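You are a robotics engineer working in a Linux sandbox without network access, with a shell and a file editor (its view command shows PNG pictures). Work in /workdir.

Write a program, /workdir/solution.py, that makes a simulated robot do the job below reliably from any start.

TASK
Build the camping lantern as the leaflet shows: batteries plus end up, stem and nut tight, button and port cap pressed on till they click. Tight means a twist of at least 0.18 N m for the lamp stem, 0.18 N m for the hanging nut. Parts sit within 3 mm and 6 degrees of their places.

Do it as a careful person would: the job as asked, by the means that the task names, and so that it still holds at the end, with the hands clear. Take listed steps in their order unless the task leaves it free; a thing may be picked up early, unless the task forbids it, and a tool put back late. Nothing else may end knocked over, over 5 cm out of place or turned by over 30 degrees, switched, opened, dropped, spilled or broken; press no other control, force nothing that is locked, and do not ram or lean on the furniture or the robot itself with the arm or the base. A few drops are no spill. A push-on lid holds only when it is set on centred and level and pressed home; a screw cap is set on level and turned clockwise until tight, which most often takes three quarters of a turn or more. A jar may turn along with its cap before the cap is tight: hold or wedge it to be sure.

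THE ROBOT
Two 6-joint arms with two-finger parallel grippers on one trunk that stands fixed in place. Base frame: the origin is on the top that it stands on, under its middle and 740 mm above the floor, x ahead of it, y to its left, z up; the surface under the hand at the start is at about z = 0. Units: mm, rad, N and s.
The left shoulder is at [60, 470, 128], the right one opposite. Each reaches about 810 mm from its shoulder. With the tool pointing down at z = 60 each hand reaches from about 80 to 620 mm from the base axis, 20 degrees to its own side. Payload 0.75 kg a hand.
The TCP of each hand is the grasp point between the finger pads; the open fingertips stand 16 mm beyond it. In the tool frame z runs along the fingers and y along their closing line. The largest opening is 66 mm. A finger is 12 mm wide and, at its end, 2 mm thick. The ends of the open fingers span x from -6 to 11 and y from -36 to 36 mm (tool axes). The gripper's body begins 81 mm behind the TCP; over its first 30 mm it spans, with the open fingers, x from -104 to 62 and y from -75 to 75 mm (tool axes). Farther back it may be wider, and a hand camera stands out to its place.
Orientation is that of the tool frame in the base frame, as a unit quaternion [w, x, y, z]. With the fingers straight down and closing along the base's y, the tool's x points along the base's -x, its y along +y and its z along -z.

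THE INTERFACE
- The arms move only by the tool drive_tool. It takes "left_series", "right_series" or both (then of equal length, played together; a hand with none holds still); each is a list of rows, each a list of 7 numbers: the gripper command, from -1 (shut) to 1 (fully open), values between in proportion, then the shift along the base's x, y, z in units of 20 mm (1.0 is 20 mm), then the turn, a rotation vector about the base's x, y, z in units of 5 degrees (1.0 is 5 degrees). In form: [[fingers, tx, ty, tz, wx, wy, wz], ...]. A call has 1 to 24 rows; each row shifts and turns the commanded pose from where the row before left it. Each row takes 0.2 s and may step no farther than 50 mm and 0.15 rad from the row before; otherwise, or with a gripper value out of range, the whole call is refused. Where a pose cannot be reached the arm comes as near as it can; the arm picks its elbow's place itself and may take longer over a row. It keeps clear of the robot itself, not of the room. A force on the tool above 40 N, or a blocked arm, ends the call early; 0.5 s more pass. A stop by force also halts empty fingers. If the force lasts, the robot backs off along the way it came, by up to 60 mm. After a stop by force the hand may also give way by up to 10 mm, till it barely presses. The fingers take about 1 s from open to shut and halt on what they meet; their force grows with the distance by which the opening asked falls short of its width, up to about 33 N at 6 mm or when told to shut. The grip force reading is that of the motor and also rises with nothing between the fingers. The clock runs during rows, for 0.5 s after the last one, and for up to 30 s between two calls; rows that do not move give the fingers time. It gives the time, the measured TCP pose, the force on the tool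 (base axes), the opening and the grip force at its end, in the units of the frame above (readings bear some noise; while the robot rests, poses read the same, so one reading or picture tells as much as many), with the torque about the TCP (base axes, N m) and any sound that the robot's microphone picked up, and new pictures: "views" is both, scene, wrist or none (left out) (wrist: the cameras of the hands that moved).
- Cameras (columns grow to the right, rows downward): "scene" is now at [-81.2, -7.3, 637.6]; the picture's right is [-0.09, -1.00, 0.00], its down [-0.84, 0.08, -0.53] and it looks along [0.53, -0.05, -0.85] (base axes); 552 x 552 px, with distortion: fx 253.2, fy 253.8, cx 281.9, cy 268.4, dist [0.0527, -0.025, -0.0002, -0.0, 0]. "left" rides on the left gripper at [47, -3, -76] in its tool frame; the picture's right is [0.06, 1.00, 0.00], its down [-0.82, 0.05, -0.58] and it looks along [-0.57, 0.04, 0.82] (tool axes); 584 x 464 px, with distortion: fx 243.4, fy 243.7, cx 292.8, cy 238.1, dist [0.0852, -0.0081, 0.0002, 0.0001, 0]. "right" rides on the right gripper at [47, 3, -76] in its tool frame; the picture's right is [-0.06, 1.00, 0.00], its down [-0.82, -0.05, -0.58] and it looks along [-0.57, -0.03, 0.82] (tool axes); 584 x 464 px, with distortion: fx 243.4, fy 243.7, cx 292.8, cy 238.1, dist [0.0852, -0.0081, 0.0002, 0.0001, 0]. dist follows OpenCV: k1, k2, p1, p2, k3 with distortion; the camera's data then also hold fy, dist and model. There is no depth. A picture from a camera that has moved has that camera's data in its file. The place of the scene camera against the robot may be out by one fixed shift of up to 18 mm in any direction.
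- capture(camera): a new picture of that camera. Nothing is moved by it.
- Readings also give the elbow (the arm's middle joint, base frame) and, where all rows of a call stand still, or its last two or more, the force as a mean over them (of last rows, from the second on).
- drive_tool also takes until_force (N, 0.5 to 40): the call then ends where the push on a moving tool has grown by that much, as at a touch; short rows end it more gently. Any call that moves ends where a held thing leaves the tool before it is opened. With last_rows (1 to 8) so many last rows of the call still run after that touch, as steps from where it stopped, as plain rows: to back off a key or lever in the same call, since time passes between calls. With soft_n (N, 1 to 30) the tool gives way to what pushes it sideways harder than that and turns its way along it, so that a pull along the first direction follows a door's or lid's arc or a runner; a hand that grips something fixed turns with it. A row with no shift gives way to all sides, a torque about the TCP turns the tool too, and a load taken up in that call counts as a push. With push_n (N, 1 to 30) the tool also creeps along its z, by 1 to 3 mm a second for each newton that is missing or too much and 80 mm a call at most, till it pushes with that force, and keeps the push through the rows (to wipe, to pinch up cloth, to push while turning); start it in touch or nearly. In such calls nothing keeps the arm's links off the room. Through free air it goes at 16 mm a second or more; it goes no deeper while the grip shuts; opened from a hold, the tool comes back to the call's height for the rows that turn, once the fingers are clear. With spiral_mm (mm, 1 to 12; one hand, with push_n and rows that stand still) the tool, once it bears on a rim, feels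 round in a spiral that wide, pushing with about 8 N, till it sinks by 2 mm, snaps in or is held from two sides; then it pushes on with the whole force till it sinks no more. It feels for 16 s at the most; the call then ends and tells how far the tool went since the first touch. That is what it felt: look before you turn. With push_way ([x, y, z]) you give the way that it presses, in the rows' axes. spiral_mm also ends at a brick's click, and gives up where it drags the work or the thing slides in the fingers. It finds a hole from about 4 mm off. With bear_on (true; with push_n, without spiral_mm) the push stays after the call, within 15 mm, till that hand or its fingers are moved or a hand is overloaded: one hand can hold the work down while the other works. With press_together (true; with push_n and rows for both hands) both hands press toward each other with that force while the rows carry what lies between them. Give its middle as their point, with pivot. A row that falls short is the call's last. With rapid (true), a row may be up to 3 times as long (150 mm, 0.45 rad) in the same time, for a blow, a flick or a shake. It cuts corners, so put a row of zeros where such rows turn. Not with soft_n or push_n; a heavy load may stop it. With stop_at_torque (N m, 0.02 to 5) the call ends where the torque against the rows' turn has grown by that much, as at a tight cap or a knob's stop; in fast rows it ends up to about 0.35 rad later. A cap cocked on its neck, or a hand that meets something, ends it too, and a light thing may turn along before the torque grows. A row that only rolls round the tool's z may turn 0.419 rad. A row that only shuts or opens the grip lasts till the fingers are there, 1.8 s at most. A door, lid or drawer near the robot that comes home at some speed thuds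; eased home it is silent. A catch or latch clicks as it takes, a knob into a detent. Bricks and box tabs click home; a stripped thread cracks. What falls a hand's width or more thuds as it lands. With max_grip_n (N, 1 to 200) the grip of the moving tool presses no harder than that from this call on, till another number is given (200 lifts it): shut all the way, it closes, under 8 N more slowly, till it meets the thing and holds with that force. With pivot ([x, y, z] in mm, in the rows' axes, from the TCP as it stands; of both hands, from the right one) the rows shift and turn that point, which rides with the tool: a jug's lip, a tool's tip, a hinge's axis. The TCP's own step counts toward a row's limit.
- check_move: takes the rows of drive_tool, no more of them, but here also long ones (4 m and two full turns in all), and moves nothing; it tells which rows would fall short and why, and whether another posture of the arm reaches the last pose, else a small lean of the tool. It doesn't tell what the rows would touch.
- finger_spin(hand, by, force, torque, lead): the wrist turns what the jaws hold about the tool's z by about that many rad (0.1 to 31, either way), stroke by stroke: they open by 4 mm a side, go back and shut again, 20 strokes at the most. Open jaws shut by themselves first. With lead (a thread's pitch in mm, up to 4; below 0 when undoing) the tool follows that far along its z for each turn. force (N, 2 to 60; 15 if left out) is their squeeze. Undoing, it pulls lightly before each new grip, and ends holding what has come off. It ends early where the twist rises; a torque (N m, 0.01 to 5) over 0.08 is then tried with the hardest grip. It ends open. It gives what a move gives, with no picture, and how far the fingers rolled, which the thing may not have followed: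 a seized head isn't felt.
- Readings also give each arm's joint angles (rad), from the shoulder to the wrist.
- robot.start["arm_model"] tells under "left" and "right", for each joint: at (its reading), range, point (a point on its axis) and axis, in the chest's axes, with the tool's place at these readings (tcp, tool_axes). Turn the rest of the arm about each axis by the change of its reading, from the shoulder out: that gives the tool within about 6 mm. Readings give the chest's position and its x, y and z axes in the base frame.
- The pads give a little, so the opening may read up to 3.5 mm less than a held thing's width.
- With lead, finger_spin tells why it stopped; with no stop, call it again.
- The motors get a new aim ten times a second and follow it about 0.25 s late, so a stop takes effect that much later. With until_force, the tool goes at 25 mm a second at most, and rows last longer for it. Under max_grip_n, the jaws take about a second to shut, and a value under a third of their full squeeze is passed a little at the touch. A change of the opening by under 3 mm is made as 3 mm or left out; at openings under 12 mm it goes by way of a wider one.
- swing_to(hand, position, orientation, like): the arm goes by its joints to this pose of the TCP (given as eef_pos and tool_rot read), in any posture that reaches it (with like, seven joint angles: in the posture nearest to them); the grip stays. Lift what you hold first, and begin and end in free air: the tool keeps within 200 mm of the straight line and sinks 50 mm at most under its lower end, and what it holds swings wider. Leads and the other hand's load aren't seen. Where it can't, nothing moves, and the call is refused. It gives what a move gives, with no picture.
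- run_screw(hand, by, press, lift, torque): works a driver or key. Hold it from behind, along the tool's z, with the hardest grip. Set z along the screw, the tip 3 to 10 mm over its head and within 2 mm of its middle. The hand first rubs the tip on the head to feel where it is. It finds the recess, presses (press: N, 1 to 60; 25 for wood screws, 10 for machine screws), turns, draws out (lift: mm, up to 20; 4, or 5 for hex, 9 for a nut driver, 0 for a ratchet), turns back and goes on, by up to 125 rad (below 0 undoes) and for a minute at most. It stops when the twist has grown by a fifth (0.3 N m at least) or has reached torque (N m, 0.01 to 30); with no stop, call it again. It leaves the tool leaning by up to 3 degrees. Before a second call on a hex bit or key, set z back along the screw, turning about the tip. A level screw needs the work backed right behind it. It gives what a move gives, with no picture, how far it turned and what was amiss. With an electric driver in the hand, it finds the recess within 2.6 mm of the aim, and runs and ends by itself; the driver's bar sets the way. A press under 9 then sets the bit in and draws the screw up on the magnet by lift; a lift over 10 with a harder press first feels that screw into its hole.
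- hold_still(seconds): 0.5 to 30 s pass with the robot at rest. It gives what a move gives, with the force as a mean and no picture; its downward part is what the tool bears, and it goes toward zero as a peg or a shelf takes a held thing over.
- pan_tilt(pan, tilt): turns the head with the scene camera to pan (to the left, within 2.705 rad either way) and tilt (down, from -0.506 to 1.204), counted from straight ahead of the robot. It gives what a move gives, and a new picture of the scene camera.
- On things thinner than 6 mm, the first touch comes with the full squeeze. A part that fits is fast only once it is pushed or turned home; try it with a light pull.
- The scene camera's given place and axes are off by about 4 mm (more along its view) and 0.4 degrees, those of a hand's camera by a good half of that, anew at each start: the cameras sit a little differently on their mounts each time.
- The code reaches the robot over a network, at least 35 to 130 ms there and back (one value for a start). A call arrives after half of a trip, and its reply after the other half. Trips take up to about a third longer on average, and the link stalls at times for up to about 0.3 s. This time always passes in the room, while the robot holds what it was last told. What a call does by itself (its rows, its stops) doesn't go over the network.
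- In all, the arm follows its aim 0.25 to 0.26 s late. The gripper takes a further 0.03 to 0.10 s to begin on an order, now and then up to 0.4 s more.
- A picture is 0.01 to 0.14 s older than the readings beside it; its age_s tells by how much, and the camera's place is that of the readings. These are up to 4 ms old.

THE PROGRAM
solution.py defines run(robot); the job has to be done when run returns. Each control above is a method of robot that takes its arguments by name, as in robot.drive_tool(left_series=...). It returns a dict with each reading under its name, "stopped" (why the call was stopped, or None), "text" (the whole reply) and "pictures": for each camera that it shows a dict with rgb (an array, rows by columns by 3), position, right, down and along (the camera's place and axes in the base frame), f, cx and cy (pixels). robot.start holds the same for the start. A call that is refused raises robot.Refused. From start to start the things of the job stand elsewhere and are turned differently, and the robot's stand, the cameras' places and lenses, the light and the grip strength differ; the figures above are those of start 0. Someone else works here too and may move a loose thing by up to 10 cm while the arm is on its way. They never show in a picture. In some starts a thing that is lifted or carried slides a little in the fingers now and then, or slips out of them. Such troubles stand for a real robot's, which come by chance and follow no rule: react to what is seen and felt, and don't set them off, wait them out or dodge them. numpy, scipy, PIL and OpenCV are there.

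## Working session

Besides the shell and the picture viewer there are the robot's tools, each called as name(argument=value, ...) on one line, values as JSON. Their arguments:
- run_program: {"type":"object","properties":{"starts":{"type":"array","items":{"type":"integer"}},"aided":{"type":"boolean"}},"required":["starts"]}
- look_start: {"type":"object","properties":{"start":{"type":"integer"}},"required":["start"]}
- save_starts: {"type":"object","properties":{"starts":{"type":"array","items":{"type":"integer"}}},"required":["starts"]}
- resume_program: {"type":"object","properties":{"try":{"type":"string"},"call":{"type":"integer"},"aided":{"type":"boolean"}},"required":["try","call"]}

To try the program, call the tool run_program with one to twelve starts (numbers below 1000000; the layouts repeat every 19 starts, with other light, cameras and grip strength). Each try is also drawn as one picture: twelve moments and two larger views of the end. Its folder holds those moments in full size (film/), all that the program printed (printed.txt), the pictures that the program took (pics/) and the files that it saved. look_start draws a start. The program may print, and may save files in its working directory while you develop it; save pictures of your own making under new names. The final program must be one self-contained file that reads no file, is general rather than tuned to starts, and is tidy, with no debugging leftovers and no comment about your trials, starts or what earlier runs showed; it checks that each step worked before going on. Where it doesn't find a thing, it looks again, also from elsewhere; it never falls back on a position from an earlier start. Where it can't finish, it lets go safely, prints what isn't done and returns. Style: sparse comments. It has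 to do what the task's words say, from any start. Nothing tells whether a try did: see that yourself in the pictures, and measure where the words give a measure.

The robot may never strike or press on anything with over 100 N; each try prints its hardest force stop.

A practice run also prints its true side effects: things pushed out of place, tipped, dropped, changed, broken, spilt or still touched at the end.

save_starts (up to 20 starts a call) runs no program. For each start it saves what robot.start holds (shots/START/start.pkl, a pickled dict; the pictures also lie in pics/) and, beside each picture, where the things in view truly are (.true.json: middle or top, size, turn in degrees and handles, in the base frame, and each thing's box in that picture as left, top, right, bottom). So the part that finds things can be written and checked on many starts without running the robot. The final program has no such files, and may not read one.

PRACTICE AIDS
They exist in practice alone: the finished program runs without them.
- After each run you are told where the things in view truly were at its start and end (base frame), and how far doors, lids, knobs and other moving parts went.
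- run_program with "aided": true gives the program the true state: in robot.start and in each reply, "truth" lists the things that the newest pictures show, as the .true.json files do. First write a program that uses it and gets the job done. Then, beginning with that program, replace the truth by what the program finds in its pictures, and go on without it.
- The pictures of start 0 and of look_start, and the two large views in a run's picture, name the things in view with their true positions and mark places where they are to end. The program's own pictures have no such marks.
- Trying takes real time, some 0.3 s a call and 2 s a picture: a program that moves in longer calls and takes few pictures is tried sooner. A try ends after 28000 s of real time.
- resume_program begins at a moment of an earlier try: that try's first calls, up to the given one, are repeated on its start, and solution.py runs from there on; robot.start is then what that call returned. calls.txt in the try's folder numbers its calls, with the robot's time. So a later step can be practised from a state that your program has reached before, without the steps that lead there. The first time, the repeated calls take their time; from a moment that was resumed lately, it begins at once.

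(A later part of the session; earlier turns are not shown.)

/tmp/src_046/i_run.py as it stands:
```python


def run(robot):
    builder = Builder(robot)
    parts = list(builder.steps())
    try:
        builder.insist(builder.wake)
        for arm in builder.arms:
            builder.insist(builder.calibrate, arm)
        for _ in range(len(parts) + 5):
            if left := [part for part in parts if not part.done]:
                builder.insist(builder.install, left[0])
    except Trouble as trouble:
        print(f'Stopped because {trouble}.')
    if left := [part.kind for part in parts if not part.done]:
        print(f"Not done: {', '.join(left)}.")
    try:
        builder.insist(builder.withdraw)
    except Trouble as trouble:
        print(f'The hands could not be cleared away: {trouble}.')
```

```bash
cd /workdir; cat src/h_build.py src/i_run.py
```

```text
# ---------------------------------------------------------------- building

SEATS = {  # heights of a part's foot: clear of what it goes on, where fits begin, as far as it is lowered, and home
    'button': (48, [48], 44, 41.5), 'cap': (48, [48], 44, 41.5), 'battery': (40, [40], 11, 12), 'cover': (100, [80], 41, 42),
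    'stem': (100, [100], 94, 88), 'seal': (225, [], 85, 86), 'diffuser': (225, [168], 87.5, 88),
    'globe': (225, [88], 82, 78), 'rod': (72, [40], 23, 20), 'reflector': (225, [225, 178], 171, 171.5),
    'hood': (225, [225, 203, 180], 171.5, 172), 'nut': (225, [225], 221, 211)}
PITCHES = {'seal': [50]}
FREE_STROKES = {'stem': 3, 'nut': 5}
TIGHT = 0.33
SEATED = np.array([0.7, 0.7, 2, 0.025, 0.025, 0])
SWAYS = np.array([p for p in grid(*[np.arange(-11.2, 11.3, 0.4)] * 2, [0]) if norm(p) < 11.5])  # of a rod's top in its hole


class Builder(Handler):
    """The steps of the leaflet."""

    def spot(self, thing, z):
        return carry(self.base.pose(), (*thing.place, z))

    def foot(self, thing):
        return carry(inv(self.base.pose()), thing.at)

    def surroundings(self, arm, thing):
        return arm.obstacles([thing] + self.every('stem') * (thing.kind == 'seal'), alone=True)

    def plan(self, thing, T):
        """The arm, azimuth and pitch with which a part at T is best taken so that it can be fitted."""
        top, _, low, _ = SEATS[thing.kind]
        seat, best, chosen = self.spot(thing, low) + grip_point(thing), np.inf, None
        for arm in self.arms:
            cloud = self.surroundings(arm, thing)
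            if thing.lies:
                yaw = bearing(T[:3, 2])
                ways = [([yaw], p, p + 90) for p in (-38, -30, -20, -10, 0)] + [([yaw + PI], 50, -40)]
            else:
                ways = [(self.azimuths(arm, T[:3, 3]), p, p) for p in PITCHES.get(thing.kind, (0, 10, 20, 30, 40, -10, -20))]
            for azimuths, before, after in ways:
                cost = (abs(before) + abs(after) + 8 * (thing.kind == 'rod') * max(10 - after, 0)) * DEG
                first, take = min((self.taking(arm, thing, a, before * DEG, cloud, T), a) for a in azimuths)
                if cost + first + 1 < best:
                    second = min(self.effort(arm, grip(thing.kind, seat, a, after * DEG), top - low + 20,
                                             GRIPS[thing.kind][2] + 12, cloud) for a in self.azimuths(arm, seat))
                    if cost + first + second < best:
                        best, chosen = cost + first + second, (arm, take, before * DEG)
        return chosen

    def handy(self, point, margin=0):
        """Whether one hand can screw the nut onto a lantern there, the other help, and the rods be brought to its far side."""
        reach = [norm((point - arm.shoulder)[:2]) + margin for arm in self.arms]
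        return min(reach) < 492 and max(reach) < 560 and reach[int(self.rack.at[1] < 0)] < 522 and point[0] > 160 + margin

    def corridor(self, T):
        """Poses that the base may take on its way to T, as its console swings round to trail behind."""
        now = self.base.pose()
        swing = np.cross(now[:3, 1], unit(T[:3, 3] - now[:3, 3]))[2]
        return [now] + [T @ upright(0, 0, 0, a) for a in np.linspace(min(swing, 0) - 0.5, max(swing, 0) + 0.5, 5)]

    def loose(self, thing):
        return bool(thing) and thing.kind in SEATS and not thing.parent

    def draw_near(self):
        """Bring the base within good reach, clearing parts from its way if need be."""
        for _ in range(7):
            if self.handy(self.base.at):
                return
            goals = [(self.hindering(self.base, 12, *self.corridor(T)), T) for T in self.places(self.base) if self.handy(T[:3, 3], 12)]
            in_way, T = min(goals, key=lambda goal: sum(1 if self.loose(thing) else 99 for thing in goal[0]))
            if not in_way:
                self.move(self.base, [T for in_way, T in goals if not in_way])
            elif not any(self.clear_away(thing, 160, T, self.base.pose()) for thing in filter(self.loose, in_way)):
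                return

    def compare(self, arm, jostled=0.7):
        """Look at the lantern with both hands' cameras. Returns the things that are seen."""
        for doubt in (jostled, 8):
            self.world.state.loosen(self.base.index, doubt * JOSTLE)
            seen = {t for a in (arm, self.other(arm)) for t, there in self.look(a, self.base)[1].items() if there}
            if any(self.base in (t, t.parent) for t in seen):
                return seen
        self.base.found = False
        raise Trouble('the base is not where it was')

    def blind(self, arm, thing, T):
        """The cost of a pose in which the stem hides a rod's top from the hand's camera."""
        return 5 * (thing.kind == 'rod' and self.screened(arm, T, self.spot(thing, 190), 8))

    def insert(self, arm):
        """Lower the held part to its seat."""
        thing, helper = arm.load, self.other(arm)
        top, fits, low, _ = SEATS[thing.kind]
        force = 27 if thing.kind == 'globe' else 7  # the globe drives the seal home
        gentle = thing.kind == 'rod' or thing.kind in ('reflector', 'hood', 'nut') and self.failures < 3  # rods tip at any jolt
        seat, cloud = self.spot(thing, low), self.surroundings(arm, thing)
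        poses = {a: self.holding(arm, seat, a) for a in self.azimuths(arm, seat)}
        cost, azimuth = min((self.effort(arm, T, top - low + 20, arm.width + 10, cloud) + self.blind(arm, thing, T), a)
                            for a, T in poses.items())
        if cost == np.inf:
            self.lay_aside(arm)
            raise Trouble(f'the {thing.kind} was badly held')

        def at(z, turn=0):
            return self.holding(arm, self.spot(thing, z) + aside, azimuth + turn)

        def lower(z, step, give=7):
            return arm.feed(at(z), thing.relative()[:3, 3], step, give)

        def enter(fit):
            lower(fit + 11, 12)
            if fit == first:
                self.compare(arm)
                across, doubt = thing.doubt(self.base)
                if gentle and doubt > 0.47:
                    with contextlib.suppress(NoWay):
                        self.post(helper, self.spot(thing, fit), work, across)
                        self.compare(arm, 0)
            if lower(max(fit - 4, low), 2, force) or not fits:
                return True
            for turn in (0.15, -0.15, 0) * (thing.kind == 'hood'):  # this sweeps leaning rods under its rim
                if fit - 2.5 < thing.at[2] < low + 15:
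                    arm.line(at(thing.at[2], turn), push_n=4, push_way=[0, 0, -1])
            if thing.at[2] > fit - 2.5 and not gentle:
                arm.push(force + 1, spiral_mm=3 + attempt)
            return fit - 2.5 > thing.at[2] > DECK * (thing.kind in PINS)  # a cap that seems lower has slid in the fingers

        def withdraw(z):
            arm.shift(Z * max(z - thing.at[2], 10))
            self.world.state.loosen(thing.index, 3 * SLIDE)
            self.world.state.loosen(helper.slack, 3 * SLACK)
            self.compare(arm, 3)
        first, aside = max(fits + [low + 3]), 0
        work = [at(z) for z in np.linspace(low, top + 30, 6)]
        self.post(helper, self.spot(thing, 0.8 * first), work)
        arm.travel(at(top + 20))
        if abs(arm.pose()[2, 2]) < 0.6:  # the readings of a level hand are less true
            self.world.state.loosen(arm.slack, 3 * SLACK)
        self.compare(arm)
        for attempt in itertools.count():
            if all(map(enter, fits or [first])):
                break
            withdraw(first + 22 if attempt < 3 else top + 20)
            if attempt == 3:
                raise Trouble(f'the {thing.kind} does not go on')
            aside = level(2.4 * attempt) * 0.5 * attempt
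        for harder in (force + 3, 26) if fits and not lower(low, 8, force) and thing.kind != 'rod' else ():
            if thing.at[2] > low + 3 and gentle:
                arm.push(force)
            elif thing.at[2] > low + 3:
                arm.push(harder, spiral_mm=3)
        if thing.kind == 'globe':
            arm.push(force)
            for aside in (0, *4 * level(np.arange(4) * PI / 2), 0, 0):  # rocking it levels the seal
                arm.line(at(thing.at[2]), push_n=force - 4, push_way=[0, 0, -1])
            arm.relax()
        if thing.kind == 'rod':
            self.compare(arm)
        if fits and (thing.at[2] > low + 5 or thing.kind == 'rod' and norm(self.foot(thing)[:2] - thing.place) > 9):
            withdraw(top + 20)
            raise Trouble(f'the {thing.kind} does not go home')

    def fetch(self, thing):
        """Take a part up so that it can be fitted. Failing that, move it to a better place, or a neighbour away from it."""
        turns = (0, -45, 45, -90, 90, -135, 135, 180) if thing.lies else (0,)
        thing.endwise = False
        way = self.plan(thing, thing.pose())
        if not way and thing.lies and thing.kind in ('diffuser', 'globe', 'rod'):
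            thing.swap_ends()
            way = self.plan(thing, thing.pose())
        if way:
            return self.pick(way[0], thing, *way[1:])
        better = (T for T in self.places(thing, turns, 60) if not self.hindering(thing, 45, T) and self.plan(thing, T))
        if self.loose(thing) and self.move(thing, better):
            raise Trouble(f'the {thing.kind} had to be moved')
        neighbours = [t for margin in (15, 40, 70) for t in self.hindering(thing, margin, thing.pose())]
        nearest = next(filter(self.loose, neighbours), None)
        if not (nearest and self.clear_away(nearest, 120, thing.pose()) or self.loose(thing) and self.shove(thing)):
            if self.base in neighbours:
                self.shove(self.base)
        raise Trouble(f'the {thing.kind} is hard to get at')

    def leave(self, arm):
        thing = arm.load
        z = SEATS[thing.kind][3] if thing.kind in ('globe', 'rod') else thing.at[2]
        thing.put(self.base, upright(*thing.place, z), SEATED)
        thing.fitted = True
        if thing.kind == 'globe':
            self.one('seal').put(self.base, upright(0, 0, z - 8), np.array([0.3, 0.3, 2, 0.01, 0.01, 0]))
        if thing.kind == 'rod':
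            arm.load = None
            arm.set_jaws(0, 1.5)
            arm.feed(shifted(arm.pose(), -4.5 * Z), PAD, 2, 3)
            self.centre(arm, thing)
            self.balance(arm, thing)
            arm.shift(Z * 45)
        else:
            self.release(arm)
            arm.shift(Z * 30)
            self.confirm(arm, thing)

    def sway(self, view, rod):
        """How far the top of a rod in its hole is from plumb; None if it does not show."""
        score = sum(view.rod_end(self.spot(rod, 180) + SWAYS, self.spot(rod, 30)))
        return SWAYS[score.argmax()] if score.max() > 1.25 else None

    def sight(self, arm, rod):
        """The sway of the rod between an arm's fingers."""
        self.world.state.loosen(self.base.index, 0.5 * JOSTLE)
        return self.sway(self.look(arm, self.base)[0], rod)

    def centre(self, arm, rod):
        """Bring a lightly held rod plumb and let go."""
        for _ in range(3):
            sway = self.sight(arm, rod)
            if sway is None or norm(sway) < 0.7:
                break
            arm.settle(shifted(arm.pose(), -0.9 * sway - 0.7 * Z), within=0.35)
        arm.set_jaws(36)

    def balance(self, arm, rod):
        """Take a rod again till it stays upright: its hole has so much play that it may tip."""
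        misses = 0
        for leeway in np.arange(1, 5, 0.2).clip(2.7):
            sway = self.sight(arm, rod)
            if sway is not None and norm(sway) < leeway:
                return
            if sway is not None:
                arm.settle(shifted(arm.pose(), self.spot(rod, 168) + 0.9 * sway - carry(arm.pose(), PAD)), within=1)
                arm.set_jaws(0, 8)
                self.centre(arm, rod)
            elif (misses := misses + 1) < 3:
                arm.shift(Z * 12)
            else:
                rod.found, rod.fitted, rod.done, rod.tumbled = False, False, False, True
                raise Trouble('the rod is not in its hole')

    def steady(self, _):
        """Once all rods stand, check them from above and straighten any that has tipped since."""
        for _ in range(4 * all(rod.fitted for rod in self.every('rod'))):
            self.world.state.loosen(self.base.index, JOSTLE)
            view = self.hover(self.base.at + 180 * Z, 180, self.base.pose()[:3, 0])
            sways = {rod: view and self.sway(view, rod) for rod in self.every('rod')}
            rod = next((rod for rod, sway in sways.items() if sway is not None and norm(sway) > 4), None)
            if not rod:
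                return
            arm = self.approach(rod, 168, 45, 36, (10, 20, 30, 40))[0]
            arm.shift(-25 * Z)
            self.balance(arm, rod)
            arm.shift(Z * 45)

    def side_view(self, arm):
        """A hand's view of the hooded lantern; None if it does not show."""
        hood = self.one('hood')
        for doubt in (1, 5):
            self.world.state.loosen(self.base.index, 0.3 * doubt * JOSTLE)
            self.world.state.loosen(arm.slack, doubt * SLACK)
            view, seen = self.look(arm, self.base)
            if not seen.get(hood):
                hood.put(self.base, upright(0, 0, SEATS['hood'][3]), SEATED)
            if max(seen.get(thing) or 0 for thing in (self.base, hood)) > 0.6:
                return view

    def side_sways(self):
        """The sway of each rod under the hood, as seen from four sides."""
        rods, scores = self.every('rod'), []
        for turn, arm in itertools.product((PI / 4, -PI / 4), self.arms):
            with contextlib.suppress(NoWay):
                self.post(arm, self.base.at + 100 * Z, [self.other(arm).pose()], level(self.base.yaw + turn))
                if view := self.side_view(arm):
                    scores.append([self.world.slants(view, rod, SWAYS) for rod in rods])
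        if len(scores) < 2:
            raise Trouble('the lantern does not show from the side')
        return zip(rods, SWAYS[np.argmax(np.sum(scores, 0) - 0.03 * (SWAYS ** 2).sum(1), 1)])

    def stand_up(self, rod, sway):
        """Take a tipped rod from the side and bring it plumb."""
        def at(sway, back=0):
            return frame(self.spot(rod, z) + sway * (z - 30) / 150 - R @ (PAD + Z * (3 + back)), R)
        ways = []
        for arm in self.arms:
            cloud = arm.obstacles([rod], alone=True)
            for z, azimuth, pitch in itertools.product((148, 100), self.azimuths(arm, rod.at), np.radians([50, 70, 90])):
                R = heading(azimuth, pitch)
                cost = max(self.effort(arm, T, 0, 20, cloud) for T in (at(sway), at(0), at(sway, 45)))
                ways.append((cost - z / 15, arm, z, R))
        cost, arm, z, R = min(ways, key=lambda way: way[0])
        if cost == np.inf:
            raise Trouble('no hand gets at a leaning rod')
        self.park(self.other(arm))
        arm.opening = 40
        arm.travel(at(sway, 45))
        try:
            for back, arm.opening in ((20, 30), (0, 20)):
                if not self.side_view(arm):
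                    raise Trouble('the lantern does not show from the side')
                arm.line(at(sway, back), step=8)
                arm.settle(at(sway, back), within=0.5 + back / 20)
            arm.set_jaws(0, 8)
            arm.settle(shifted(at(0), -0.7 * Z), within=0.35)
        finally:
            arm.set_jaws(20)
            arm.line(at(0, 60))

    def inspect(self):
        """Look the lantern over, and stand up the rods that have tipped under its hood."""
        self.survey()
        for _ in range(2):
            tipped = [(rod, sway) for rod, sway in self.side_sways() if norm(sway) > 5]
            if not tipped:
                return
            for rod, sway in tipped:
                self.stand_up(rod, sway)
        raise Trouble('a rod may still lean')

    def level_hood(self, hood):
        """A hood that sits askew rests on a leaning rod."""
        if lean(hood.pose()) > 3 * DEG and self.failures < 4:
            self.inspect()

    def put_on(self, thing):
        if not thing.held:
            self.fetch(thing)
        arm, self.clicks, thing.strokes = thing.parent, 0, 0
        self.insert(arm)
        self.leave(arm)

    def confirm(self, arm, thing):
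        """Make sure that a part has stayed on the lantern: if it doesn't show there, look for it on the table."""
        seen = self.compare(arm, 2.5)
        arm.shift(Z * 15 + 45 * np.cross(Z, arm.pose()[:3, 1]) * (thing.kind == 'seal'))
        slipped = not arm.held_width
        if thing in seen or thing.kind == 'globe' and not slipped:
            return
        seat, thing.found, thing.tumbled = thing.relative(), False, True
        with contextlib.suppress(Trouble):
            self.survey()
            if thing.found or slipped:
                self.hunt(thing)
        if thing.found:
            thing.fitted = False
            raise Trouble(f'the {thing.kind} fell off')
        thing.put(self.base, seat, SEATED)
        thing.found = True

    def approach(self, thing, z, rise, width, pitches):
        """Bring the better placed hand to rise above a height on a fitted part. Returns its arm, azimuth and pitch."""
        point, ways = self.spot(thing, z), []
        for arm in self.arms:
            cloud = arm.obstacles([thing], alone=True)
            for azimuth, pitch in itertools.product(self.azimuths(arm, point), np.radians(pitches)):
                T = tool_at(point, azimuth, pitch)
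                bother = 3 * pitch + apart(arm.pose(), T)[1] / 3 + norm(point - arm.shoulder) / 200 + self.blind(arm, thing, T)
                ways.append((self.effort(arm, T, rise, width, cloud) + bother, arm, azimuth, pitch))
        cost, arm, azimuth, pitch = min(ways, key=lambda way: way[0])
        if cost == np.inf:
            raise Trouble(f'no hand gets at the fitted {thing.kind}')
        self.post(self.other(arm), self.spot(thing, 0.8 * z), [tool_at(point + Z * h, azimuth, pitch) for h in (0, rise)])
        arm.set_jaws(width)
        arm.travel(tool_at(point + Z * rise, azimuth, pitch))
        self.compare(arm)
        return arm, azimuth, pitch

    def press(self, thing):
        """Press the button or the cap with shut fingertips till it clicks."""
        arm, azimuth, pitch = self.approach(thing, 66, 30, 0, (0, 10, 20))
        arm.settle(shifted(tool_at(self.spot(thing, 76), azimuth, pitch), -8 * pitch * level(azimuth)), within=1)
        arm.click()
        arm.shift(Z * 40)
        thing.strokes += 1
        if self.clicks:
            return thing.put(self.base, upright(*thing.place, SEATS[thing.kind][3]), np.array([0.4, 0.4, 0.7, 0.01, 0.01, 0]))
        self.confirm(arm, thing)
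        if thing.strokes < 3:
            raise Trouble(f'the {thing.kind} did not click')
        print(f'The {thing.kind} was pressed three times, but no click was heard.')

    def brace(self, arm, work):
        """Hold the base down with the idle hand's fingertips, clear of the other hand's poses of work."""
        worker, best, chosen = self.other(arm), -np.inf, None
        fixed = arm.obstacles([self.base], alone=True)
        moving = np.vstack([worker.cloud(inverse(worker.shoulder, T, False)) for T in work])
        for side, pitch, turn, roll in itertools.product(range(4), (30, 40, 50, 60), range(-60, 61, 20), (0, -1, 1)):
            point = carry(self.base.pose(), (58 + 3 * (side == 3)) * level(side * PI / 2) + Z * DECK)
            R = heading(arm.outward(point) + turn * DEG, pitch * DEG) @ rot(Z * roll * PI / 2)
            T = frame(point - R @ (5, 0, 16), R)
            q = arm.joints(T)
            if q is not None and q[4] > 0.35 and arm.joints(shifted(T, Z * 15 - 30 * R[:, 2])) is not None:
                merit = min(arm.clearance(q, fixed, 0), 6) * 5 - abs(turn) / 20 - pitch / 20 + 30
                if merit > best and (merit := merit - max(30 - arm.clearance(q, moving, 0), 0)) > best:
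                    best, chosen = merit, T
        if chosen is None:
            raise Trouble('no hand can hold the base')
        arm.opening = 0
        arm.travel(shifted(chosen, Z * 15 - 30 * chosen[:3, 2]))
        arm.line(shifted(chosen, Z * 8))
        arm.settle(shifted(chosen, Z * 5), within=1)
        arm.drive([], rest=8, push_n=12, push_way=[0, 0, -1], bear_on=True)

    def twist(self, arm, angle, rows, **options):
        """Roll the wrist clockwise by an angle a row. Returns the torque against it and whether it was stopped."""
        axis = arm.reading[:3, 2]
        reply = arm.send([np.r_[0, 0, 0, axis * angle]] * rows + [REST] * 3, **options)
        return -axis @ reply[arm.name + '_torque'], bool(reply['stopped'])

    def stroke(self, arm, pace):
        """Turn as far as the wrist allows, and gently once it gets stiff. True when the thread is tight."""
        while arm.q[5] < 2.7 - pace:
            torque, stopped = self.twist(arm, pace, min(int((2.75 - arm.q[5]) / pace), 21), stop_at_torque=0.1, push_n=3)
            for _ in range(20 * (stopped or torque > 0.15)):
                if arm.q[5] < 2.95 and self.twist(arm, 0.015, 1)[0] > TIGHT:
                    return True
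        return False

    def screw(self, thing):
        height, _, width, _ = GRIPS[thing.kind]
        arm = self.approach(thing, thing.at[2] + height, 30, width + 14, (0,))[0]
        helper = self.other(arm)
        arm.line(grip(thing.kind, self.spot(thing, thing.at[2] + height + 3), bearing(-arm.pose()[:3, 0]), 0))
        self.brace(helper, [arm.pose() @ upright(0, 0, 10, a) for a in np.arange(0, 2 * PI, 0.4)])
        tight, there = False, True
        for _ in range(11):
            thing.put(self.base, upright(0, 0, thing.at[2]), np.array([0.2, 0.2, 1.5, 0.003, 0.003, 0]))
            self.twist(arm, (-2.7 - arm.q[5]) / 15, 15)
            self.world.state.loosen(self.base.index, 2 * JOSTLE)
            self.look(arm, self.base)
            arm.settle(grip(thing.kind, carry(thing.pose(), Z * height), bearing(-arm.pose()[:3, 0]), 0))
            arm.set_jaws(0)
            if there := arm.width > width - 6:
                thing.strokes += 1
                tight = self.stroke(arm, 0.26 if thing.strokes <= FREE_STROKES[thing.kind] else 0.1)
            arm.set_jaws(width + 13)
            arm.shift(Z * 12)
            if tight or not there:
                break
        helper.shift(Z * 30 - 30 * helper.pose()[:3, 2])
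        thing.put(self.base, upright(0, 0, SEATS[thing.kind][3] + 1), np.array([0.2, 0.2, 3, 0.003, 0.003, 0]))
        arm.shift(Z * 30)
        if not tight:
            self.confirm(arm, thing)
            raise Trouble(f'the {thing.kind} does not get tight')

    def install(self, thing):
        for arm in self.arms:
            if arm.load and (arm.load is not thing or thing.endwise or thing.tumbled):
                self.lay_aside(arm)
        if self.failures and not self.one('cover').fitted:
            self.base.found = False
        self.survey()
        thing.tumbled |= self.failures >= 3 and self.loose(thing)
        for wanted in [self.base] + [self.rack] * (thing.parent is self.rack) + [thing]:
            if not wanted.found or wanted.tumbled and not wanted.parent:
                self.hunt(wanted)
        if not self.one('battery').fitted and not thing.held:
            self.draw_near()
        if not thing.fitted:
            self.put_on(thing)
        finish = {'button': self.press, 'cap': self.press, 'stem': self.screw, 'rod': self.steady,
                  'hood': self.level_hood, 'nut': self.screw}
        if thing.kind in finish:
            finish[thing.kind](thing)
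        thing.done = True

    def recover(self):
        """Open a hand that has lost its load or was stopped at work; the load may have dropped into its seat or the rack."""
        for arm in self.arms:
            lost = (thing := arm.load) and not arm.held_width
            if lost and thing is not self.base and norm(self.foot(thing)[:2] - thing.place) < 12:
                thing.put(self.base, upright(*thing.place, SEATS[thing.kind][2]), SEATED)
                self.leave(arm)
            elif lost:
                self.release(arm, 24)
                thing.found, thing.tumbled = thing.source[0] is self.rack, True
                if thing.found:
                    thing.put(*thing.source, WOBBLE if thing.kind == 'rod' else 5 * JOSTLE)
                    thing.found = bool(self.look(arm, self.rack)[1].get(thing))
                arm.shift(Z * 40)
            elif not arm.load and not arm.opening and arm.width > 3:
                arm.set_jaws(arm.width + 14)

    def insist(self, step, *arguments):
        for attempt in itertools.count():
            self.failures = min(attempt, 4)
            try:
                self.recover()
                return step(*arguments)
            except (Trouble, ValueError, cv2.error) as trouble:
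                if attempt == 11:
                    raise Trouble(trouble) from None

    def withdraw(self):
        for arm in self.arms:
            if arm.load:
                self.lay_aside(arm)
        for arm in sorted(self.arms, key=lambda arm: -arm.at[2]):
            self.park(arm)

    def steps(self):
        places = {'battery': WELLS, 'rod': ROD_HOLES, **{kind: [place] for kind, place in PINS.items()}}
        for kind in SEATS:
            for thing, place in zip(self.every(kind), places.get(kind, [(0, 0)])):
                thing.place = np.array(place, float)
                yield thing

    def build(self, parts):
        self.insist(self.wake)
        for arm in self.arms:
            self.insist(self.calibrate, arm)
        for _ in range(len(parts) + 6):
            left = [part for part in parts if not part.done]
            if not left:
                return self.insist(self.inspect)
            self.insist(self.install, left[0])
        raise Trouble('parts keep coming off')


def run(robot):
    builder = Builder(robot)
    parts = list(builder.steps())
    try:
        builder.build(parts)
    except Trouble as trouble:
        left = [part.kind for part in parts if not part.done] + ['last check of the rods']
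        print(f"Stopped because {trouble}. Not done: {', '.join(left)}.")
    try:
        builder.insist(builder.withdraw)
    except Trouble as trouble:
        print(f'The hands could not be cleared away: {trouble}.')
```

```bash
cd /workdir; cat src/d_world.py src/e_arm.py
```

```text
# ---------------------------------------------------------------- estimation

JOSTLE = np.array([1, 1, 0, 0, 0, DEG])
WOBBLE = np.array([1, 1, 0, 0.03, 0.03, 0])


class Filter:
    """Mean and covariance of all the small corrections."""

    def __init__(self):
        self.x, self.P = np.zeros(0), np.zeros((0, 0))

    def add(self, sigma):
        index = len(self.x) + np.arange(len(sigma))
        self.x, self.P = np.pad(self.x, (0, len(sigma))), np.pad(self.P, (0, len(sigma)))
        self.reset(index, sigma)
        return index

    def reset(self, index, sigma):
        self.x[index] = self.P[index] = self.P[:, index] = 0
        self.loosen(index, sigma)

    def loosen(self, index, sigma):
        self.P[index, index] += np.square(sigma)

    def fade(self, index, sigma, keep):
        self.x[index] *= keep
        self.P[index] *= keep
        self.P[:, index] *= keep
        self.loosen(index, sigma * np.sqrt(1 - keep ** 2))

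    def observe(self, H, miss, sigma):
        gain = self.P @ H / (H @ self.P @ H + sigma ** 2)
        self.x, self.P = self.x + gain * miss, self.P - np.outer(gain, H @ self.P)


class Node:
    """A frame that rides on a parent frame (or stands in the room), with an estimated correction."""

    def __init__(self, state, parent=None, local=np.eye(4), sigma=np.zeros(6)):
        self.state, self.index = state, state.add(sigma)
        self.put(parent, local, sigma)

    def put(self, parent, local, sigma, pivot=None):
        """Start afresh; sigma is along and about the parent's axes through the pivot."""
        self.parent, self.local = parent, local
        self.pivot = frame(local[:3, 3] if pivot is None else pivot)
        self.state.reset(self.index, sigma)

    def pass_to(self, parent, sigma, pivot=None):
        """Ride on another parent from now on, keeping what is known of the pose."""
        above, G = (parent.pose(), self.gain() - parent.gain()) if parent else (np.eye(4), self.gain())
        self.parent, self.local = parent, inv(above) @ self.pose()
        self.pivot = frame(self.local[:3, 3] if pivot is None else pivot)
        J = np.eye(len(self.state.x))
        J[self.index] = inv(adjoint(above @ self.pivot)) @ G
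        self.state.x[self.index], self.state.P = 0, J @ self.state.P @ J.T
        self.state.loosen(self.index, sigma)

    def pin(self, point, other, axis, value, sigma):
        """Learn how far along an axis of the other frame (or of the room) a point of this one lies."""
        T, G = (other.pose(), self.gain() - other.gain()) if other else (np.eye(4), self.gain())
        p, a = carry(self.pose(), point), T[:3, :3] @ axis
        self.state.observe(np.r_[a, np.cross(p, a)] @ G, value - a @ (p - T[:3, 3]), sigma)

    def doubt(self, other):
        """The level direction in which the origin's place on another frame is least sure, and by how much."""
        H = np.c_[[X, Y], np.cross(self.at, [X, Y])] @ (self.gain() - other.gain())
        variances, axes = np.linalg.eigh(H @ self.state.P @ H.T)
        return np.r_[axes[:, 1], 0], np.sqrt(variances[1])

    def relative(self):
        return self.pivot @ nudge(self.state.x[self.index]) @ shifted(self.local, -self.pivot[:3, 3])

    def pose(self):
        return self.parent.pose() @ self.relative() if self.parent else self.relative()

    def gain(self):
        """The twist of this frame for a change of each state."""
        G = self.parent.gain() if self.parent else np.zeros((6, len(self.state.x)))
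        pivot = shifted(self.pivot, self.state.x[self.index[:3]])
        G[:, self.index] += adjoint(self.parent.pose() @ pivot if self.parent else pivot)
        return G

    @property
    def at(self):
        return self.pose()[:3, 3]


class Camera(Node):
    wood = WOOD


class Thing(Node):
    def __init__(self, state, kind):
        super().__init__(state)
        self.kind, self.shape, self.rest, self.floor = kind, SHAPES[kind], np.eye(4), 0
        self.found = self.fitted = self.done = self.tumbled = self.endwise = False

    @property
    def known(self):
        return self.found and getattr(self.parent, 'known', True)

    @property
    def held(self):
        return hasattr(self.parent, 'load')

    @property
    def lies(self):
        return bool(lean(self.pose()) > 50 * DEG)

    @property
    def yaw(self):
        return bearing(self.pose()[:3, 2 if self.lies else 0])

    @property
    def middle(self):
        return carry(self.pose(), self.shape.middle)

    def swap_ends(self):
        self.put(None, self.pose() @ frame(Z * self.shape.height, rot(X * PI)), 3 * JOSTLE, self.middle)


def camera_frame(picture):
    u, _, vt = np.linalg.svd(np.array([picture['right'], picture['down'], picture['along']], float).T)
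    return frame(picture['position'], u @ vt)


class World:
    """The things on the table, and how pictures tell where they are."""

    def __init__(self):
        self.state = Filter()
        self.things = []

    def add(self, kind):
        self.things.append(Thing(self.state, kind))
        return self.things[-1]

    def visible(self, view, thing, T, local):
        """Which of the thing's own points the view shows when the thing is at T."""
        points, eye = carry(T, local), view.camera.at
        keep = view.shows(points) & (bool(thing.shape.belly) | ~thing.shape.hides(local, carry(inv(T), eye), -0.3))
        middle = carry(T, thing.shape.middle)
        for other in self.things:
            if other.known and other is not thing and (other.fitted or not other.shape.belly) and keep.any():
                d = other.middle - eye
                aside = norm(d - unit(middle - eye) * np.clip(d @ unit(middle - eye), 0, norm(middle - eye)))
                if aside < other.shape.span + thing.shape.span:
                    back = inv(other.pose())
                    keep &= ~other.shape.hides(carry(back, points), carry(back, eye), 2 if thing.held else -0.3)
        return keep

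    def outline(self, view, thing, T):
        eye = carry(inv(T), view.camera.at)
        spacing = np.clip(thing.shape.span / 8, 1, 4 * norm(eye - thing.shape.middle) / view.f[0])
        points, tangents = thing.shape.outline(eye, spacing)
        keep = self.visible(view, thing, T, points)
        return points[keep], tangents[keep]

    def skin(self, view, thing, T):
        seen = {name: p[self.visible(view, thing, T, p)] for name, p in thing.shape.skin.items()}
        return {name: view.project(carry(T, p)) for name, p in seen.items() if len(p)}

    def align(self, view, uv, normals, covariance, skin, reach):
        """The outline, shifted and scaled within what is in doubt so that it suits the picture best."""
        centre = uv.mean(0)
        swell = ((uv - centre) * normals).sum(1)
        doubt = min(2 * np.sqrt(swell @ covariance @ swell) / (swell @ swell), 0.08)
        n = min(int(doubt * abs(swell).mean() / 1.2), 3)
        tries = [centre + (uv - centre) * (1 + doubt * i / max(n, 1)) for i in range(-n, n + 1)]
        found = [view.match(p, normals, skin, reach, 1 + (reach > 12) + (reach > 45), 0.3, 0.12) for p in tries]
        best = np.argmax([score for _, score in found])
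        return tries[best] + found[best][0]

    def swing(self, view, uv, normals, covariance):
        """A rod's outline, moved in the two ways that are most in doubt so that it suits the picture best."""
        variances, modes = np.linalg.eigh(covariance)
        modes = modes[:, -2:] * np.sqrt(variances[-2:])
        amounts = grid(*[np.linspace(-3, 3, 2 * int(4 * size) + 3) for size in abs(modes).max(0).clip(max=15)], [0])[:, :2].T
        tries = uv[:, None] + normals[:, None] * (modes @ amounts)[..., None]
        return tries[:, np.argmax(view.sharpness(tries, normals[:, None]) - 0.01 * (amounts ** 2).sum(0))]

    def fit(self, view, thing, within=90):
        """Refine the estimate by the thing's outline. Returns how much of it is seen, False, or None if out of sight."""
        state, start = self.state, self.state.x.copy()
        view = view.glassy() if thing.shape.belly else view
        G = thing.gain() - view.camera.gain()
        S = G @ state.P @ G.T
        slender = thing.kind == 'rod'
        core = Z if slender else 1  # the width of a shiny rod tells nothing of its distance
        least = 30 if slender and thing.held and view.camera.parent is not thing.parent else 14
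        for turn, reach in enumerate((5, 4, 3, 2.5, 2)):
            T = thing.pose()
            if turn in (0, 2):
                local, tangents = self.outline(view, thing, T)
                if len(local) < least:
                    state.x = start
                    return None
            uv, normals = view.trace(carry(T, local), tangents @ T[:3, :3].T)
            if turn == 0:
                J = view.motion(carry(T, local * core), normals)
                doubt = 3 * np.sqrt(((J @ S) * J).sum(1).max())
                if doubt > 4 and slender:
                    uv, reach = self.swing(view, uv, normals, J @ S @ J.T), 2.5
                elif doubt > 4:
                    uv = self.align(view, uv, normals, J @ S @ J.T, self.skin(view, thing, T), min(doubt, within))
                reach = np.clip(doubt, 2.5, reach)
            target, weight = view.edges(uv, normals, reach)
            for _ in range(2):
                miss = ((target - view.project(carry(thing.pose(), local))) * normals).sum(1)
                spread = ((target - uv) * normals).sum(1) if turn == 0 else miss
                J = view.motion(carry(thing.pose(), local * core), normals)
                Jw = J.T * weight / (1 + (spread / (0.3 * reach)) ** 2) / 1.2 ** 2
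                blend = inv(np.eye(6) + Jw @ J @ S)
                pull = blend @ Jw @ (miss + J @ G @ (state.x - start))
                state.x = start + state.P @ G.T @ pull
        support, surprise = np.mean(weight * (abs(miss) < 1.2)), pull @ S @ pull
        skin = self.skin(view, thing, thing.pose())
        colour = np.concatenate([view.sample(view.colour[name], p)[0] for name, p in skin.items()] + [[1]]).mean()
        faint = 0.55 if thing.shape.belly else 1
        if support < (0.45 * faint if colour > 0.4 * faint else 0.65) or surprise > 40:
            state.x = start
            return False
        PG = state.P @ G.T
        state.P = state.P - PG @ blend @ Jw @ J @ PG.T
        state.P = (state.P + state.P.T) / 2
        return support

    def slide(self, view, rod):
        """Follow a held rod that has slid along itself, which only its end shows."""
        shifts = np.arange(-22, 8, 0.5)
        score = view.rod_end(carry(rod.pose(), (160 + shifts[:, None]) * Z), rod.at)[0]
        if rod.relative()[0, 2] < 0.05 and score.max() > max(0.6, score[abs(shifts) < 2.5].max() + 0.2):
            rod.local = rod.local @ frame(Z * shifts[score.argmax()])

    def slants(self, view, rod, sways):
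        """For each of these shifts of its top, how much of a standing rod's sides the view shows."""
        local, tangents = self.outline(view, rod, rod.pose())
        points = carry(rod.pose(), local)[:, None] + sways * (local[:, 2, None, None] - 10) / 150
        tangents = tangents[:, None] @ rod.pose()[:3, :3].T
        return len(local) * view.sharpness(*view.trace(points, tangents)) if len(local) else np.zeros(len(sways))

    def wrong_way_round(self, view, thing):
        """Whether a thing's foot (a battery's band, a cap's hole or sharp rim) shows at its top; None if unclear."""
        def shade(image, r, z):
            points = hoops((r, z))
            points = carry(thing.pose(), points[self.visible(view, thing, thing.pose(), points)])
            return np.median(view.sample(image, view.project(points))) if len(points) > 3 else np.nan

        def swapped():
            thing.swap_ends()
            return (self.fit(view, thing, 3) or 0) + self.rate(view, thing, thing.pose(), 0)[0]
        if thing.kind == 'battery':
            difference = shade(view.colour['blue'], 13, 9.2) - shade(view.colour['blue'], 13, 38.8)
            return None if thing.lies and not abs(difference) > 0.25 else difference > 0.25
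        if thing.kind in PINS and thing.lies:
            difference = swapped() - swapped()
            return difference > 0 if abs(difference) > 0.08 else None
        top = thing.shape.height
        return thing.kind in PINS and shade(view.rgb, 1.5, top) + 1 < 0.75 * shade(view.rgb, 6.6, top)

    def unexplained(self, view, thing):
        """The part of the picture that no other thing accounts for."""
        view = copy.copy(view)
        for other in self.things:
            if (other.fitted or other.known and other is not thing) and not other.shape.belly and other.parent is not thing:
                view.cover(carry(other.pose(), other.shape.cloud), 1)
        return np.isinf(view.range).astype(np.uint8)

    def prospects(self, view, thing, rest):
        """Places on the table where the thing's colour shows."""
        colour, patch = next(iter(thing.shape.skin.items()))
        free = self.unexplained(view, thing)
        spots = TABLE + Z * carry(rest, patch)[:, 2].mean()
        uv, shown = view.project(spots), view.shows(spots.reshape(-1, 3)).reshape(spots.shape[:2])
        amount, wood = (view.sample(view.colour[name] * free, uv) * shown for name in (colour, 'wood'))
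        if thing.kind == 'leaflet':
            amount = cv2.blur(amount * np.roll(wood, 4, 0), (106, 15))
            for side in (-70, 70):
                amount *= np.roll(cv2.blur(wood, (20, 10)), (-6, side), (0, 1))
        else:
            size = np.clip(thing.shape.span * 0.75, 6, 45) / 4
            amount = cv2.GaussianBlur(amount, (0, 0), size) - cv2.GaussianBlur(amount, (0, 0), 2.5 * size)
            table = cv2.convexHull(cv2.findNonZero((cv2.blur(wood, (9, 9)) > 0.5 * wood.max() - 0.01).astype(np.uint8)))
            amount *= cv2.fillConvexPoly(np.zeros_like(amount), table, 1)
        peak = (amount == cv2.dilate(amount, np.ones((7, 7)))) & (amount > 0.02)
        return spots[peak][np.argsort(-amount[peak])]

    def rate(self, view, thing, T, within=30):
        """How well the thing near T suits the picture, and the pose that suits best."""
        view = view.glassy() if thing.shape.belly else view
        local, tangents = self.outline(view, thing, T)
        skin = self.skin(view, thing, T)
        colour, patch = next(iter(thing.shape.skin.items()))
        facing = (~thing.shape.hides(patch, carry(inv(T), view.camera.at), -0.3)).sum()
        if len(local) < 14 or len(skin.get(colour, ())) <= 0.45 * facing or view.shows(carry(T, thing.shape.cloud)).mean() < 0.4:
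            return 0, T
        middle = carry(T, [patch.mean(0)])
        reach = 2 + min((6 + 0.3 * thing.shape.span) * view.f[0] / norm(middle - view.camera.at), within)
        shift, score = view.match(*view.trace(carry(T, local), tangents @ T[:3, :3].T), skin, reach, max(1, reach // 10))
        if thing.kind != 'leaflet':
            hull = cv2.convexHull(view.project(carry(T, thing.shape.cloud)).astype(np.float32))[:, 0] + shift
< truncated lines 304-451 >
...d(self.shoulder, q)
        links = [p + LINK_CLOUD for a, b in (joints[1:3], joints[2:4]) for p in np.linspace(a, b, 10)]
        return np.vstack(links + [carry(tool, HAND_CLOUD)])

    def pieces(self):
        """Point sets whose hulls make up the arm."""
        tool, _, joints = forward(self.shoulder, self.q + self.error)
        ball = corners((-28, 28) * 3)
        links = [np.vstack([a + (b - a) * f + ball for f in (t, t + 0.25)])
                 for a, b in (joints[1:3], joints[2:4]) for t in (0, 0.25, 0.5, 0.75)]
        finger = FINGER_HULL + Y * self.width / 2
        return [carry(tool, p) for p in (finger, finger * MIRROR, *map(corners, HAND_BOXES))] + links

    def mask(self, view):
        for points in self.pieces()[:2 if view.camera is self.camera else None]:
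            view.cover(points, 2)

    def fit_fingers(self, view):
        """Find how the camera sits on the hand from the edges of the open fingers."""
        p, t = (np.vstack(v)[::2] for v in zip(*[segment(a, b) for a, b in FINGER_EDGES]))
        p = p + Y * self.width / 2
        points = carry(self.pose(), np.vstack([p, p * MIRROR]))
        tangents = np.vstack([t, -t * MIRROR]) @ self.pose()[:3, :3].T
        state, start = self.state, self.state.x.copy()
        G = self.gain() - self.camera.gain()
        S = G @ state.P @ G.T
        for reach in (20, 16, 12, 9, 6, 4, 3, 3):
            uv, normals = view.trace(points, tangents)
            target, weight = view.edges(uv, -normals, reach, from_dark=True)
            miss, J = ((target - uv) * normals).sum(1), view.motion(points, normals)
            Jw = J.T * weight * view.shows(points) / (1 + (miss / (0.25 * reach)) ** 2)
            blend = inv(np.eye(6) + Jw @ J @ S)
            state.x = start + state.P @ G.T @ blend @ Jw @ (miss + J @ G @ (state.x - start))
        good = np.mean((weight * (abs(miss) < 1))[view.shows(points)]) > 0.6
        if good:
            state.P = state.P - state.P @ G.T @ blend @ Jw @ J @ G @ state.P
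        else:
            state.x = start
        return good


def between(A, B, f):
    return frame(A[:3, 3] + f * (B[:3, 3] - A[:3, 3]), rot(f * rotvec(B[:3, :3] @ A[:3, :3].T)) @ A[:3, :3])


def stride(A, B):
    return np.r_[B[:3, 3] - A[:3, 3], rotvec(B[:3, :3] @ A[:3, :3].T)]


def apart(A, B):
    return norm(stride(A, B).reshape(2, 3), axis=1)


def off_body(T):
    """The level direction away from an arm's pedestal for a hand at T; zero unless it is close."""
    local = carry(inv(T), PEDESTALS)
    close = box_gap(local[norm(local, axis=1) < 200], hand_boxes(66)) < 21
    return close * unit((T[:3, 3] - PEDESTALS[norm(local, axis=1).argmin()]) * (1, 1, 0))


def tool_at(point, azimuth, pitch=0):
    R = heading(azimuth, pitch)
    return frame(point - R @ PAD, R)


class Arm(Limb):
    """An arm that moves to true poses, round whatever stands in its way."""

    def __init__(self, job, name):
        super().__init__(job.world.state, name, job.robot.start)
        self.job, self.lag, self.opening, self.load, self.held_width = job, np.zeros(6), 66, None, 66
        side = np.sign(self.shoulder[1])
        self.home = tool_at(np.array([310, 500 * side, 290]), 0.12 * side)

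    def joints(self, T):
        return inverse(self.shoulder, T)

    def outward(self, point):
        return bearing(point - self.shoulder)

    def facing(self, point, distance, R):
        """The pose with these axes in which the camera sees the point between the fingers."""
        return frame(point - R @ (self.camera.relative()[:3, 3] + distance * unit(Z - 0.3 * X)), R)

    def play(self, q, way):
        """How far friction makes each joint trail its aim when it turns that way."""
        reach = norm((forward(self.shoulder, q)[2][3] - self.shoulder)[:2])
        return np.where(way > 0, PLAY, -PLAY - np.array([0, 0.002 * reach - 0.25, 0.33, 0, 0, 0]) * DEG)

    def send(self, steps, call='drive_tool', **options):
        rows = [[min(self.opening / 33 - 1, 1.0), *map(float, step / ROW)] for step in steps]
        return self.job.call(call, **{self.name + '_series': rows}, **options)

    def crowding(self, T, rise):
        """The cost of coming down to T beside a pedestal; the robot is asked how much room it leaves there."""
        def allowed(spare):
            path = [inverse(self.shoulder, shifted(T, Z * h - spare * away), False) - self.error
                    for h in np.linspace(rise + 10, 0, 16)]
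            poses = [forward(self.shoulder, q)[0] for q in (*np.linspace(self.q + self.lag, path[0], 5), *path[1:])]
            return 'body' not in self.send(map(stride, poses, poses[1:]), 'check_move')['text']
        away = off_body(T)
        return next((cost for spare, cost in ((8, 0), (4, 2), (0, 5)) if not away.any() or allowed(spare)), np.inf)

    def drive(self, path, rest=1, **options):
        """Take the joints through these readings, aiming past each by what friction holds back."""
        q, aim, rows = self.q, forward(self.shoulder, self.q + self.lag)[0], []
        start, moving = self.q, np.ptp([q, *path], axis=0) > STILL
        for goal in path:
            self.lag = np.where(moving, self.play(goal, goal - q), self.lag)
            q, last, aim = goal, aim, forward(self.shoulder, goal + self.lag)[0]
            distance, angle = apart(last, aim)
            n = int(max(distance / 48, angle / 0.145)) + 1
            rows += [stride(last, aim) / n] * n
        rows += [REST] * rest
        for i in range(0, len(rows), 24):
            reply = self.send(rows[i:i + 24], **options)
            if 'out of reach' in reply['text']:
                self.lag = np.zeros(6)
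                raise Trouble(f'the {self.name} arm fell short')
            if reply['stopped']:
                break
        stuck = np.clip(self.lag + q - self.q, self.play(q, -PLAY), PLAY)
        self.lag = np.where(abs(self.q - start) > 0.08 * DEG, self.lag, stuck)
        if reply['stopped'] and path and 'push_n' not in options:
            self.lag = np.zeros(6)
            raise Trouble(f"the {self.name} arm {reply['stopped']}")
        return reply

    def line(self, T, step=20, **options):
        """Move straight to a true tool pose."""
        start = self.pose()
        distance, angle = apart(start, T)
        n = int(max(distance, angle * 250) / step) + 3
        return self.drive([inverse(self.shoulder, between(start, T, (i + 1) / n), False) - self.error
                           for i in range(n)], **options)

    def correct(self, point, shift, R):
        """Shift a point of the tool a little and turn it towards R, if possible without reversing shoulder or elbow."""
        now, axes, joints = forward(self.shoulder, self.q + self.error)
        J = (np.hstack([np.cross(axes, carry(now, point) - joints), axes]) / FINE).T
        wanted, options = np.r_[shift, 0.7 * rotvec(R @ now[:3, :3].T)] / FINE, []
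        for free in itertools.product((0, 1), repeat=2):
            A = J * (1, *free, 1, 1, 1)
            step = np.linalg.solve(A.T @ A + np.eye(6) / (1.5 * DEG) ** 2, A.T @ wanted)
            options.append((wanted @ (wanted - A @ step) + 3 * (step * self.lag < 0)[1:3].sum(), step))
        step = min(options, key=lambda option: option[0])[1]
        return self.drive([self.q + step * f for f in (1 / 3, 2 / 3, 1)])

    def settle(self, T, point=PAD, within=0.6):
        """Correct until the given point of the tool is where T puts it."""
        for leeway in np.arange(1, 3, 0.15):
            miss = carry(T, point) - carry(self.pose(), point)
            if norm(miss * (1, 1, 0.5)) < within * leeway and apart(self.pose(), T)[1] < 1.3 * DEG * leeway:
                return
            if leeway > 1.8 and miss[2] < -3:
                return self.relax()
            self.correct(point, 0.7 * miss, T[:3, :3])

    def feed(self, T, point, step, give=7):
        """Lower a point of the tool to where T puts it, keeping it in line. False if something stops it short."""
        strain, target, forces = 0, carry(T, point), []
        while (miss := target - carry(self.pose(), point))[2] < -0.5 and strain <= give:
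            if norm(miss[:2]) > 25:
                raise Trouble(f'the {self.name} hand is far off its line')
            down = np.clip(-miss[2], 1.5, 2.5 if strain else step)
            forces.append(self.correct(point, np.r_[0.65 * miss[:2], -down], T[:3, :3])[self.name + '_ft_force'][2])
            sunk = (target - miss - carry(self.pose(), point))[2]
            strain = 0 if sunk > 0.4 * down and strain < 5 else strain + down - sunk
            strain = max(strain, forces[-1] - min(forces) - 15)
        if strain > 3:
            self.relax()
        return strain <= give

    def push(self, force, **options):
        """Press down with a force, then ease off."""
        reply = self.drive([], rest=4 if options else 10, push_n=force, push_way=[0, 0, -1], **options)
        if not reply['stopped']:
            self.relax()

    def click(self):
        """Press down firmly, and step by step a little harder till a click is heard."""
        reply = self.drive([], rest=12, push_n=FIRM, push_way=[0, 0, -1])
        for _ in range(10):
            if not (self.job.clicks or reply['stopped'] or norm(reply[self.name + '_ft_force']) > 38):
                reply = self.send([np.r_[-1.2 * Z, 0, 0, 0], REST, REST])
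        self.relax()

    def relax(self):
        """Stop pressing: a move that is ended by force makes the measured pose the commanded one."""
        self.send([np.r_[1.5 * Z, 0, 0, 0]] * 12, until_force=0.5)
        self.lag = np.zeros(6)

    def shift(self, by):
        """Move by a vector, leaning the tool outward if the reach demands it."""
        T, bend = shifted(self.pose(), by), min(self.q[2] + self.error[2], JOINT_MIN[2]) - 0.03
        leaning = (frame(T[:3, 3], rot(level(self.q[0] - PI / 2) * a) @ T[:3, :3]) for a in np.arange(0, 0.4, 0.02))
        self.line(next((P for P in leaning if inverse(self.shoulder, P, False)[2] > bend), T))

    def set_jaws(self, width, force=200):
        self.opening = width
        return self.drive([], rest=4 if force > 8 else 9, max_grip_n=force)

    def obstacles(self, ignore=(), alone=False):
        clouds = [carry(t.pose(), t.shape.cloud) for t in self.job.world.things
                  if t.known and t not in ignore and not (self.load and self.load in (t, t.parent))]
        other = [arm.cloud(arm.q + arm.error) for arm in self.job.arms if arm is not self and not alone]
        return np.vstack(clouds + FIXTURES + other + [self.job.backdrop()])

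    def clearance(self, q, cloud, width, under_way=False):
        """The least gap between the arm at true joint angles q and the cloud or the table."""
        tool, _, joints = forward(self.shoulder, q)
        boxes = hand_boxes(width)
        local = carry(inv(tool), np.vstack([cloud, KEEP_OUT]))
        gaps = [box_gap(local[norm(local + 70 * Z, axis=1) < 230], boxes)]
        lowest = np.minimum(boxes[..., 0] * tool[2, :3], boxes[..., 1] * tool[2, :3]).sum(1) + tool[2, 3]
        gaps += [lowest[0 if under_way else 8:].min() - 5, level(q[0]) @ (joints[3] - self.shoulder) - 50]
        high = cloud[cloud[:, 2] > 105]
        for a, b in (joints[1:3], joints[2:4]):
            along = np.clip((high - a) @ (b - a) / 300 ** 2, 0, 1)[:, None]
            gaps.append(norm(high - a - along * (b - a), axis=1).min() - 35)
        if under_way and self.load:
            shape, T = self.load.shape, tool @ self.load.relative()
            local = carry(inv(T), cloud)
            x, y, z = local.T
            gaps.append(np.hypot((np.hypot(x, y) - shape.radius).clip(0), np.maximum(-z, z - shape.height).clip(0)).min())
            gaps += [carry(T, shape.cloud)[:, 2].min(), box_gap(local, shape.boxes)]
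        return min(gaps)

    def sweep(self, *stops):
        """Joint angles at short steps along straight lines in joint space."""
        path = []
        for a, b in zip(stops, stops[1:]):
            n = int(max(norm((b - a)[:3] * (500, 500, 400)) / 30, abs(b - a).max() / 0.11)) + 1
            path += [a + (b - a) * (i + 1) / n for i in range(n)]
        return path

    def raised(self, q, height):
        """The posture with the tool at this height, drawn in as far as the reach demands."""
        T = forward(self.shoulder, q)[0]
        rise = max(height - T[2, 3], 0)
        T = shifted(T, Z * rise + min(rise / 2, 30) * off_body(T))
        for inward in range(0, 300, 20):
            up = self.joints(shifted(T, -level(q[0]) * inward))
            if up is not None and up[2] >= min(q[2] - 0.01, 0.75):
                return up
        return q

    def detour(self, start, goal, free):
        """A free path between two postures, found by growing a random tree from each; None if they don't meet."""
        def grow(tree, target):
            branch = min(tree, key=lambda b: norm((b[-1] - target) / DETOUR))
            for q in itertools.takewhile(free, self.sweep(branch[-1], target)):
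                tree.append(branch := branch + [q])
            return branch
        trees, chance = ([[start]], [[goal]]), self.job.chance
        hubs = [self.raised(start, 300), self.raised(goal, 300), self.joints(self.home)]
        scattered = chance.normal(chance.dirichlet((1, 1, 1), 120) @ hubs, DETOUR)
        for i, target in enumerate([*hubs, *scattered.clip(JOINT_MIN + DETOUR, JOINT_MAX - DETOUR)]):
            a = grow(trees[i % 2], target)
            b = grow(trees[1 - i % 2], a[-1])
            if np.allclose(a[-1], b[-1]):
                return b + a[::-1] if i % 2 else a + b[::-1]

    def travel(self, T):
        """Move to a pose in free air."""
        now, goal, cloud = self.q + self.error, self.joints(T), self.obstacles()
        if goal is None:
            raise NoWay('a pose is out of reach')

        def gap(q):
            return self.clearance(q, cloud, self.width if self.load else self.opening, True)
        rising = (self.raised(now, self.at[2] + rise) for rise in range(20, 101, 20))
        start = max([now, *itertools.takewhile(lambda q: gap(q) > min(gap(now), 4) - 1, rising)], key=lambda q: min(gap(q), 15))
        wanted, best, chosen = min(25, 0.8 * gap(start), 0.8 * gap(goal)), 2, None
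        for height in (0, 120, 170, 220, 270, 320, 370):
            path = self.sweep(start, self.raised(start, height), self.raised(goal, height), goal)
            if not (chosen and best >= wanted) and all(gap(q) > best for q in path):
                best, chosen = min(map(gap, path)), path
        for margin in wanted * np.array([1, 0.6, 0.3]):
            if margin > best and (path := self.detour(start, goal, lambda q: gap(q) >= margin)):
                best, chosen = margin, path
        if chosen is None:
            raise NoWay(f'the {self.name} arm finds no free way')
        self.drive([q - self.error for q in self.sweep(now, start)[:-1] + chosen])
```

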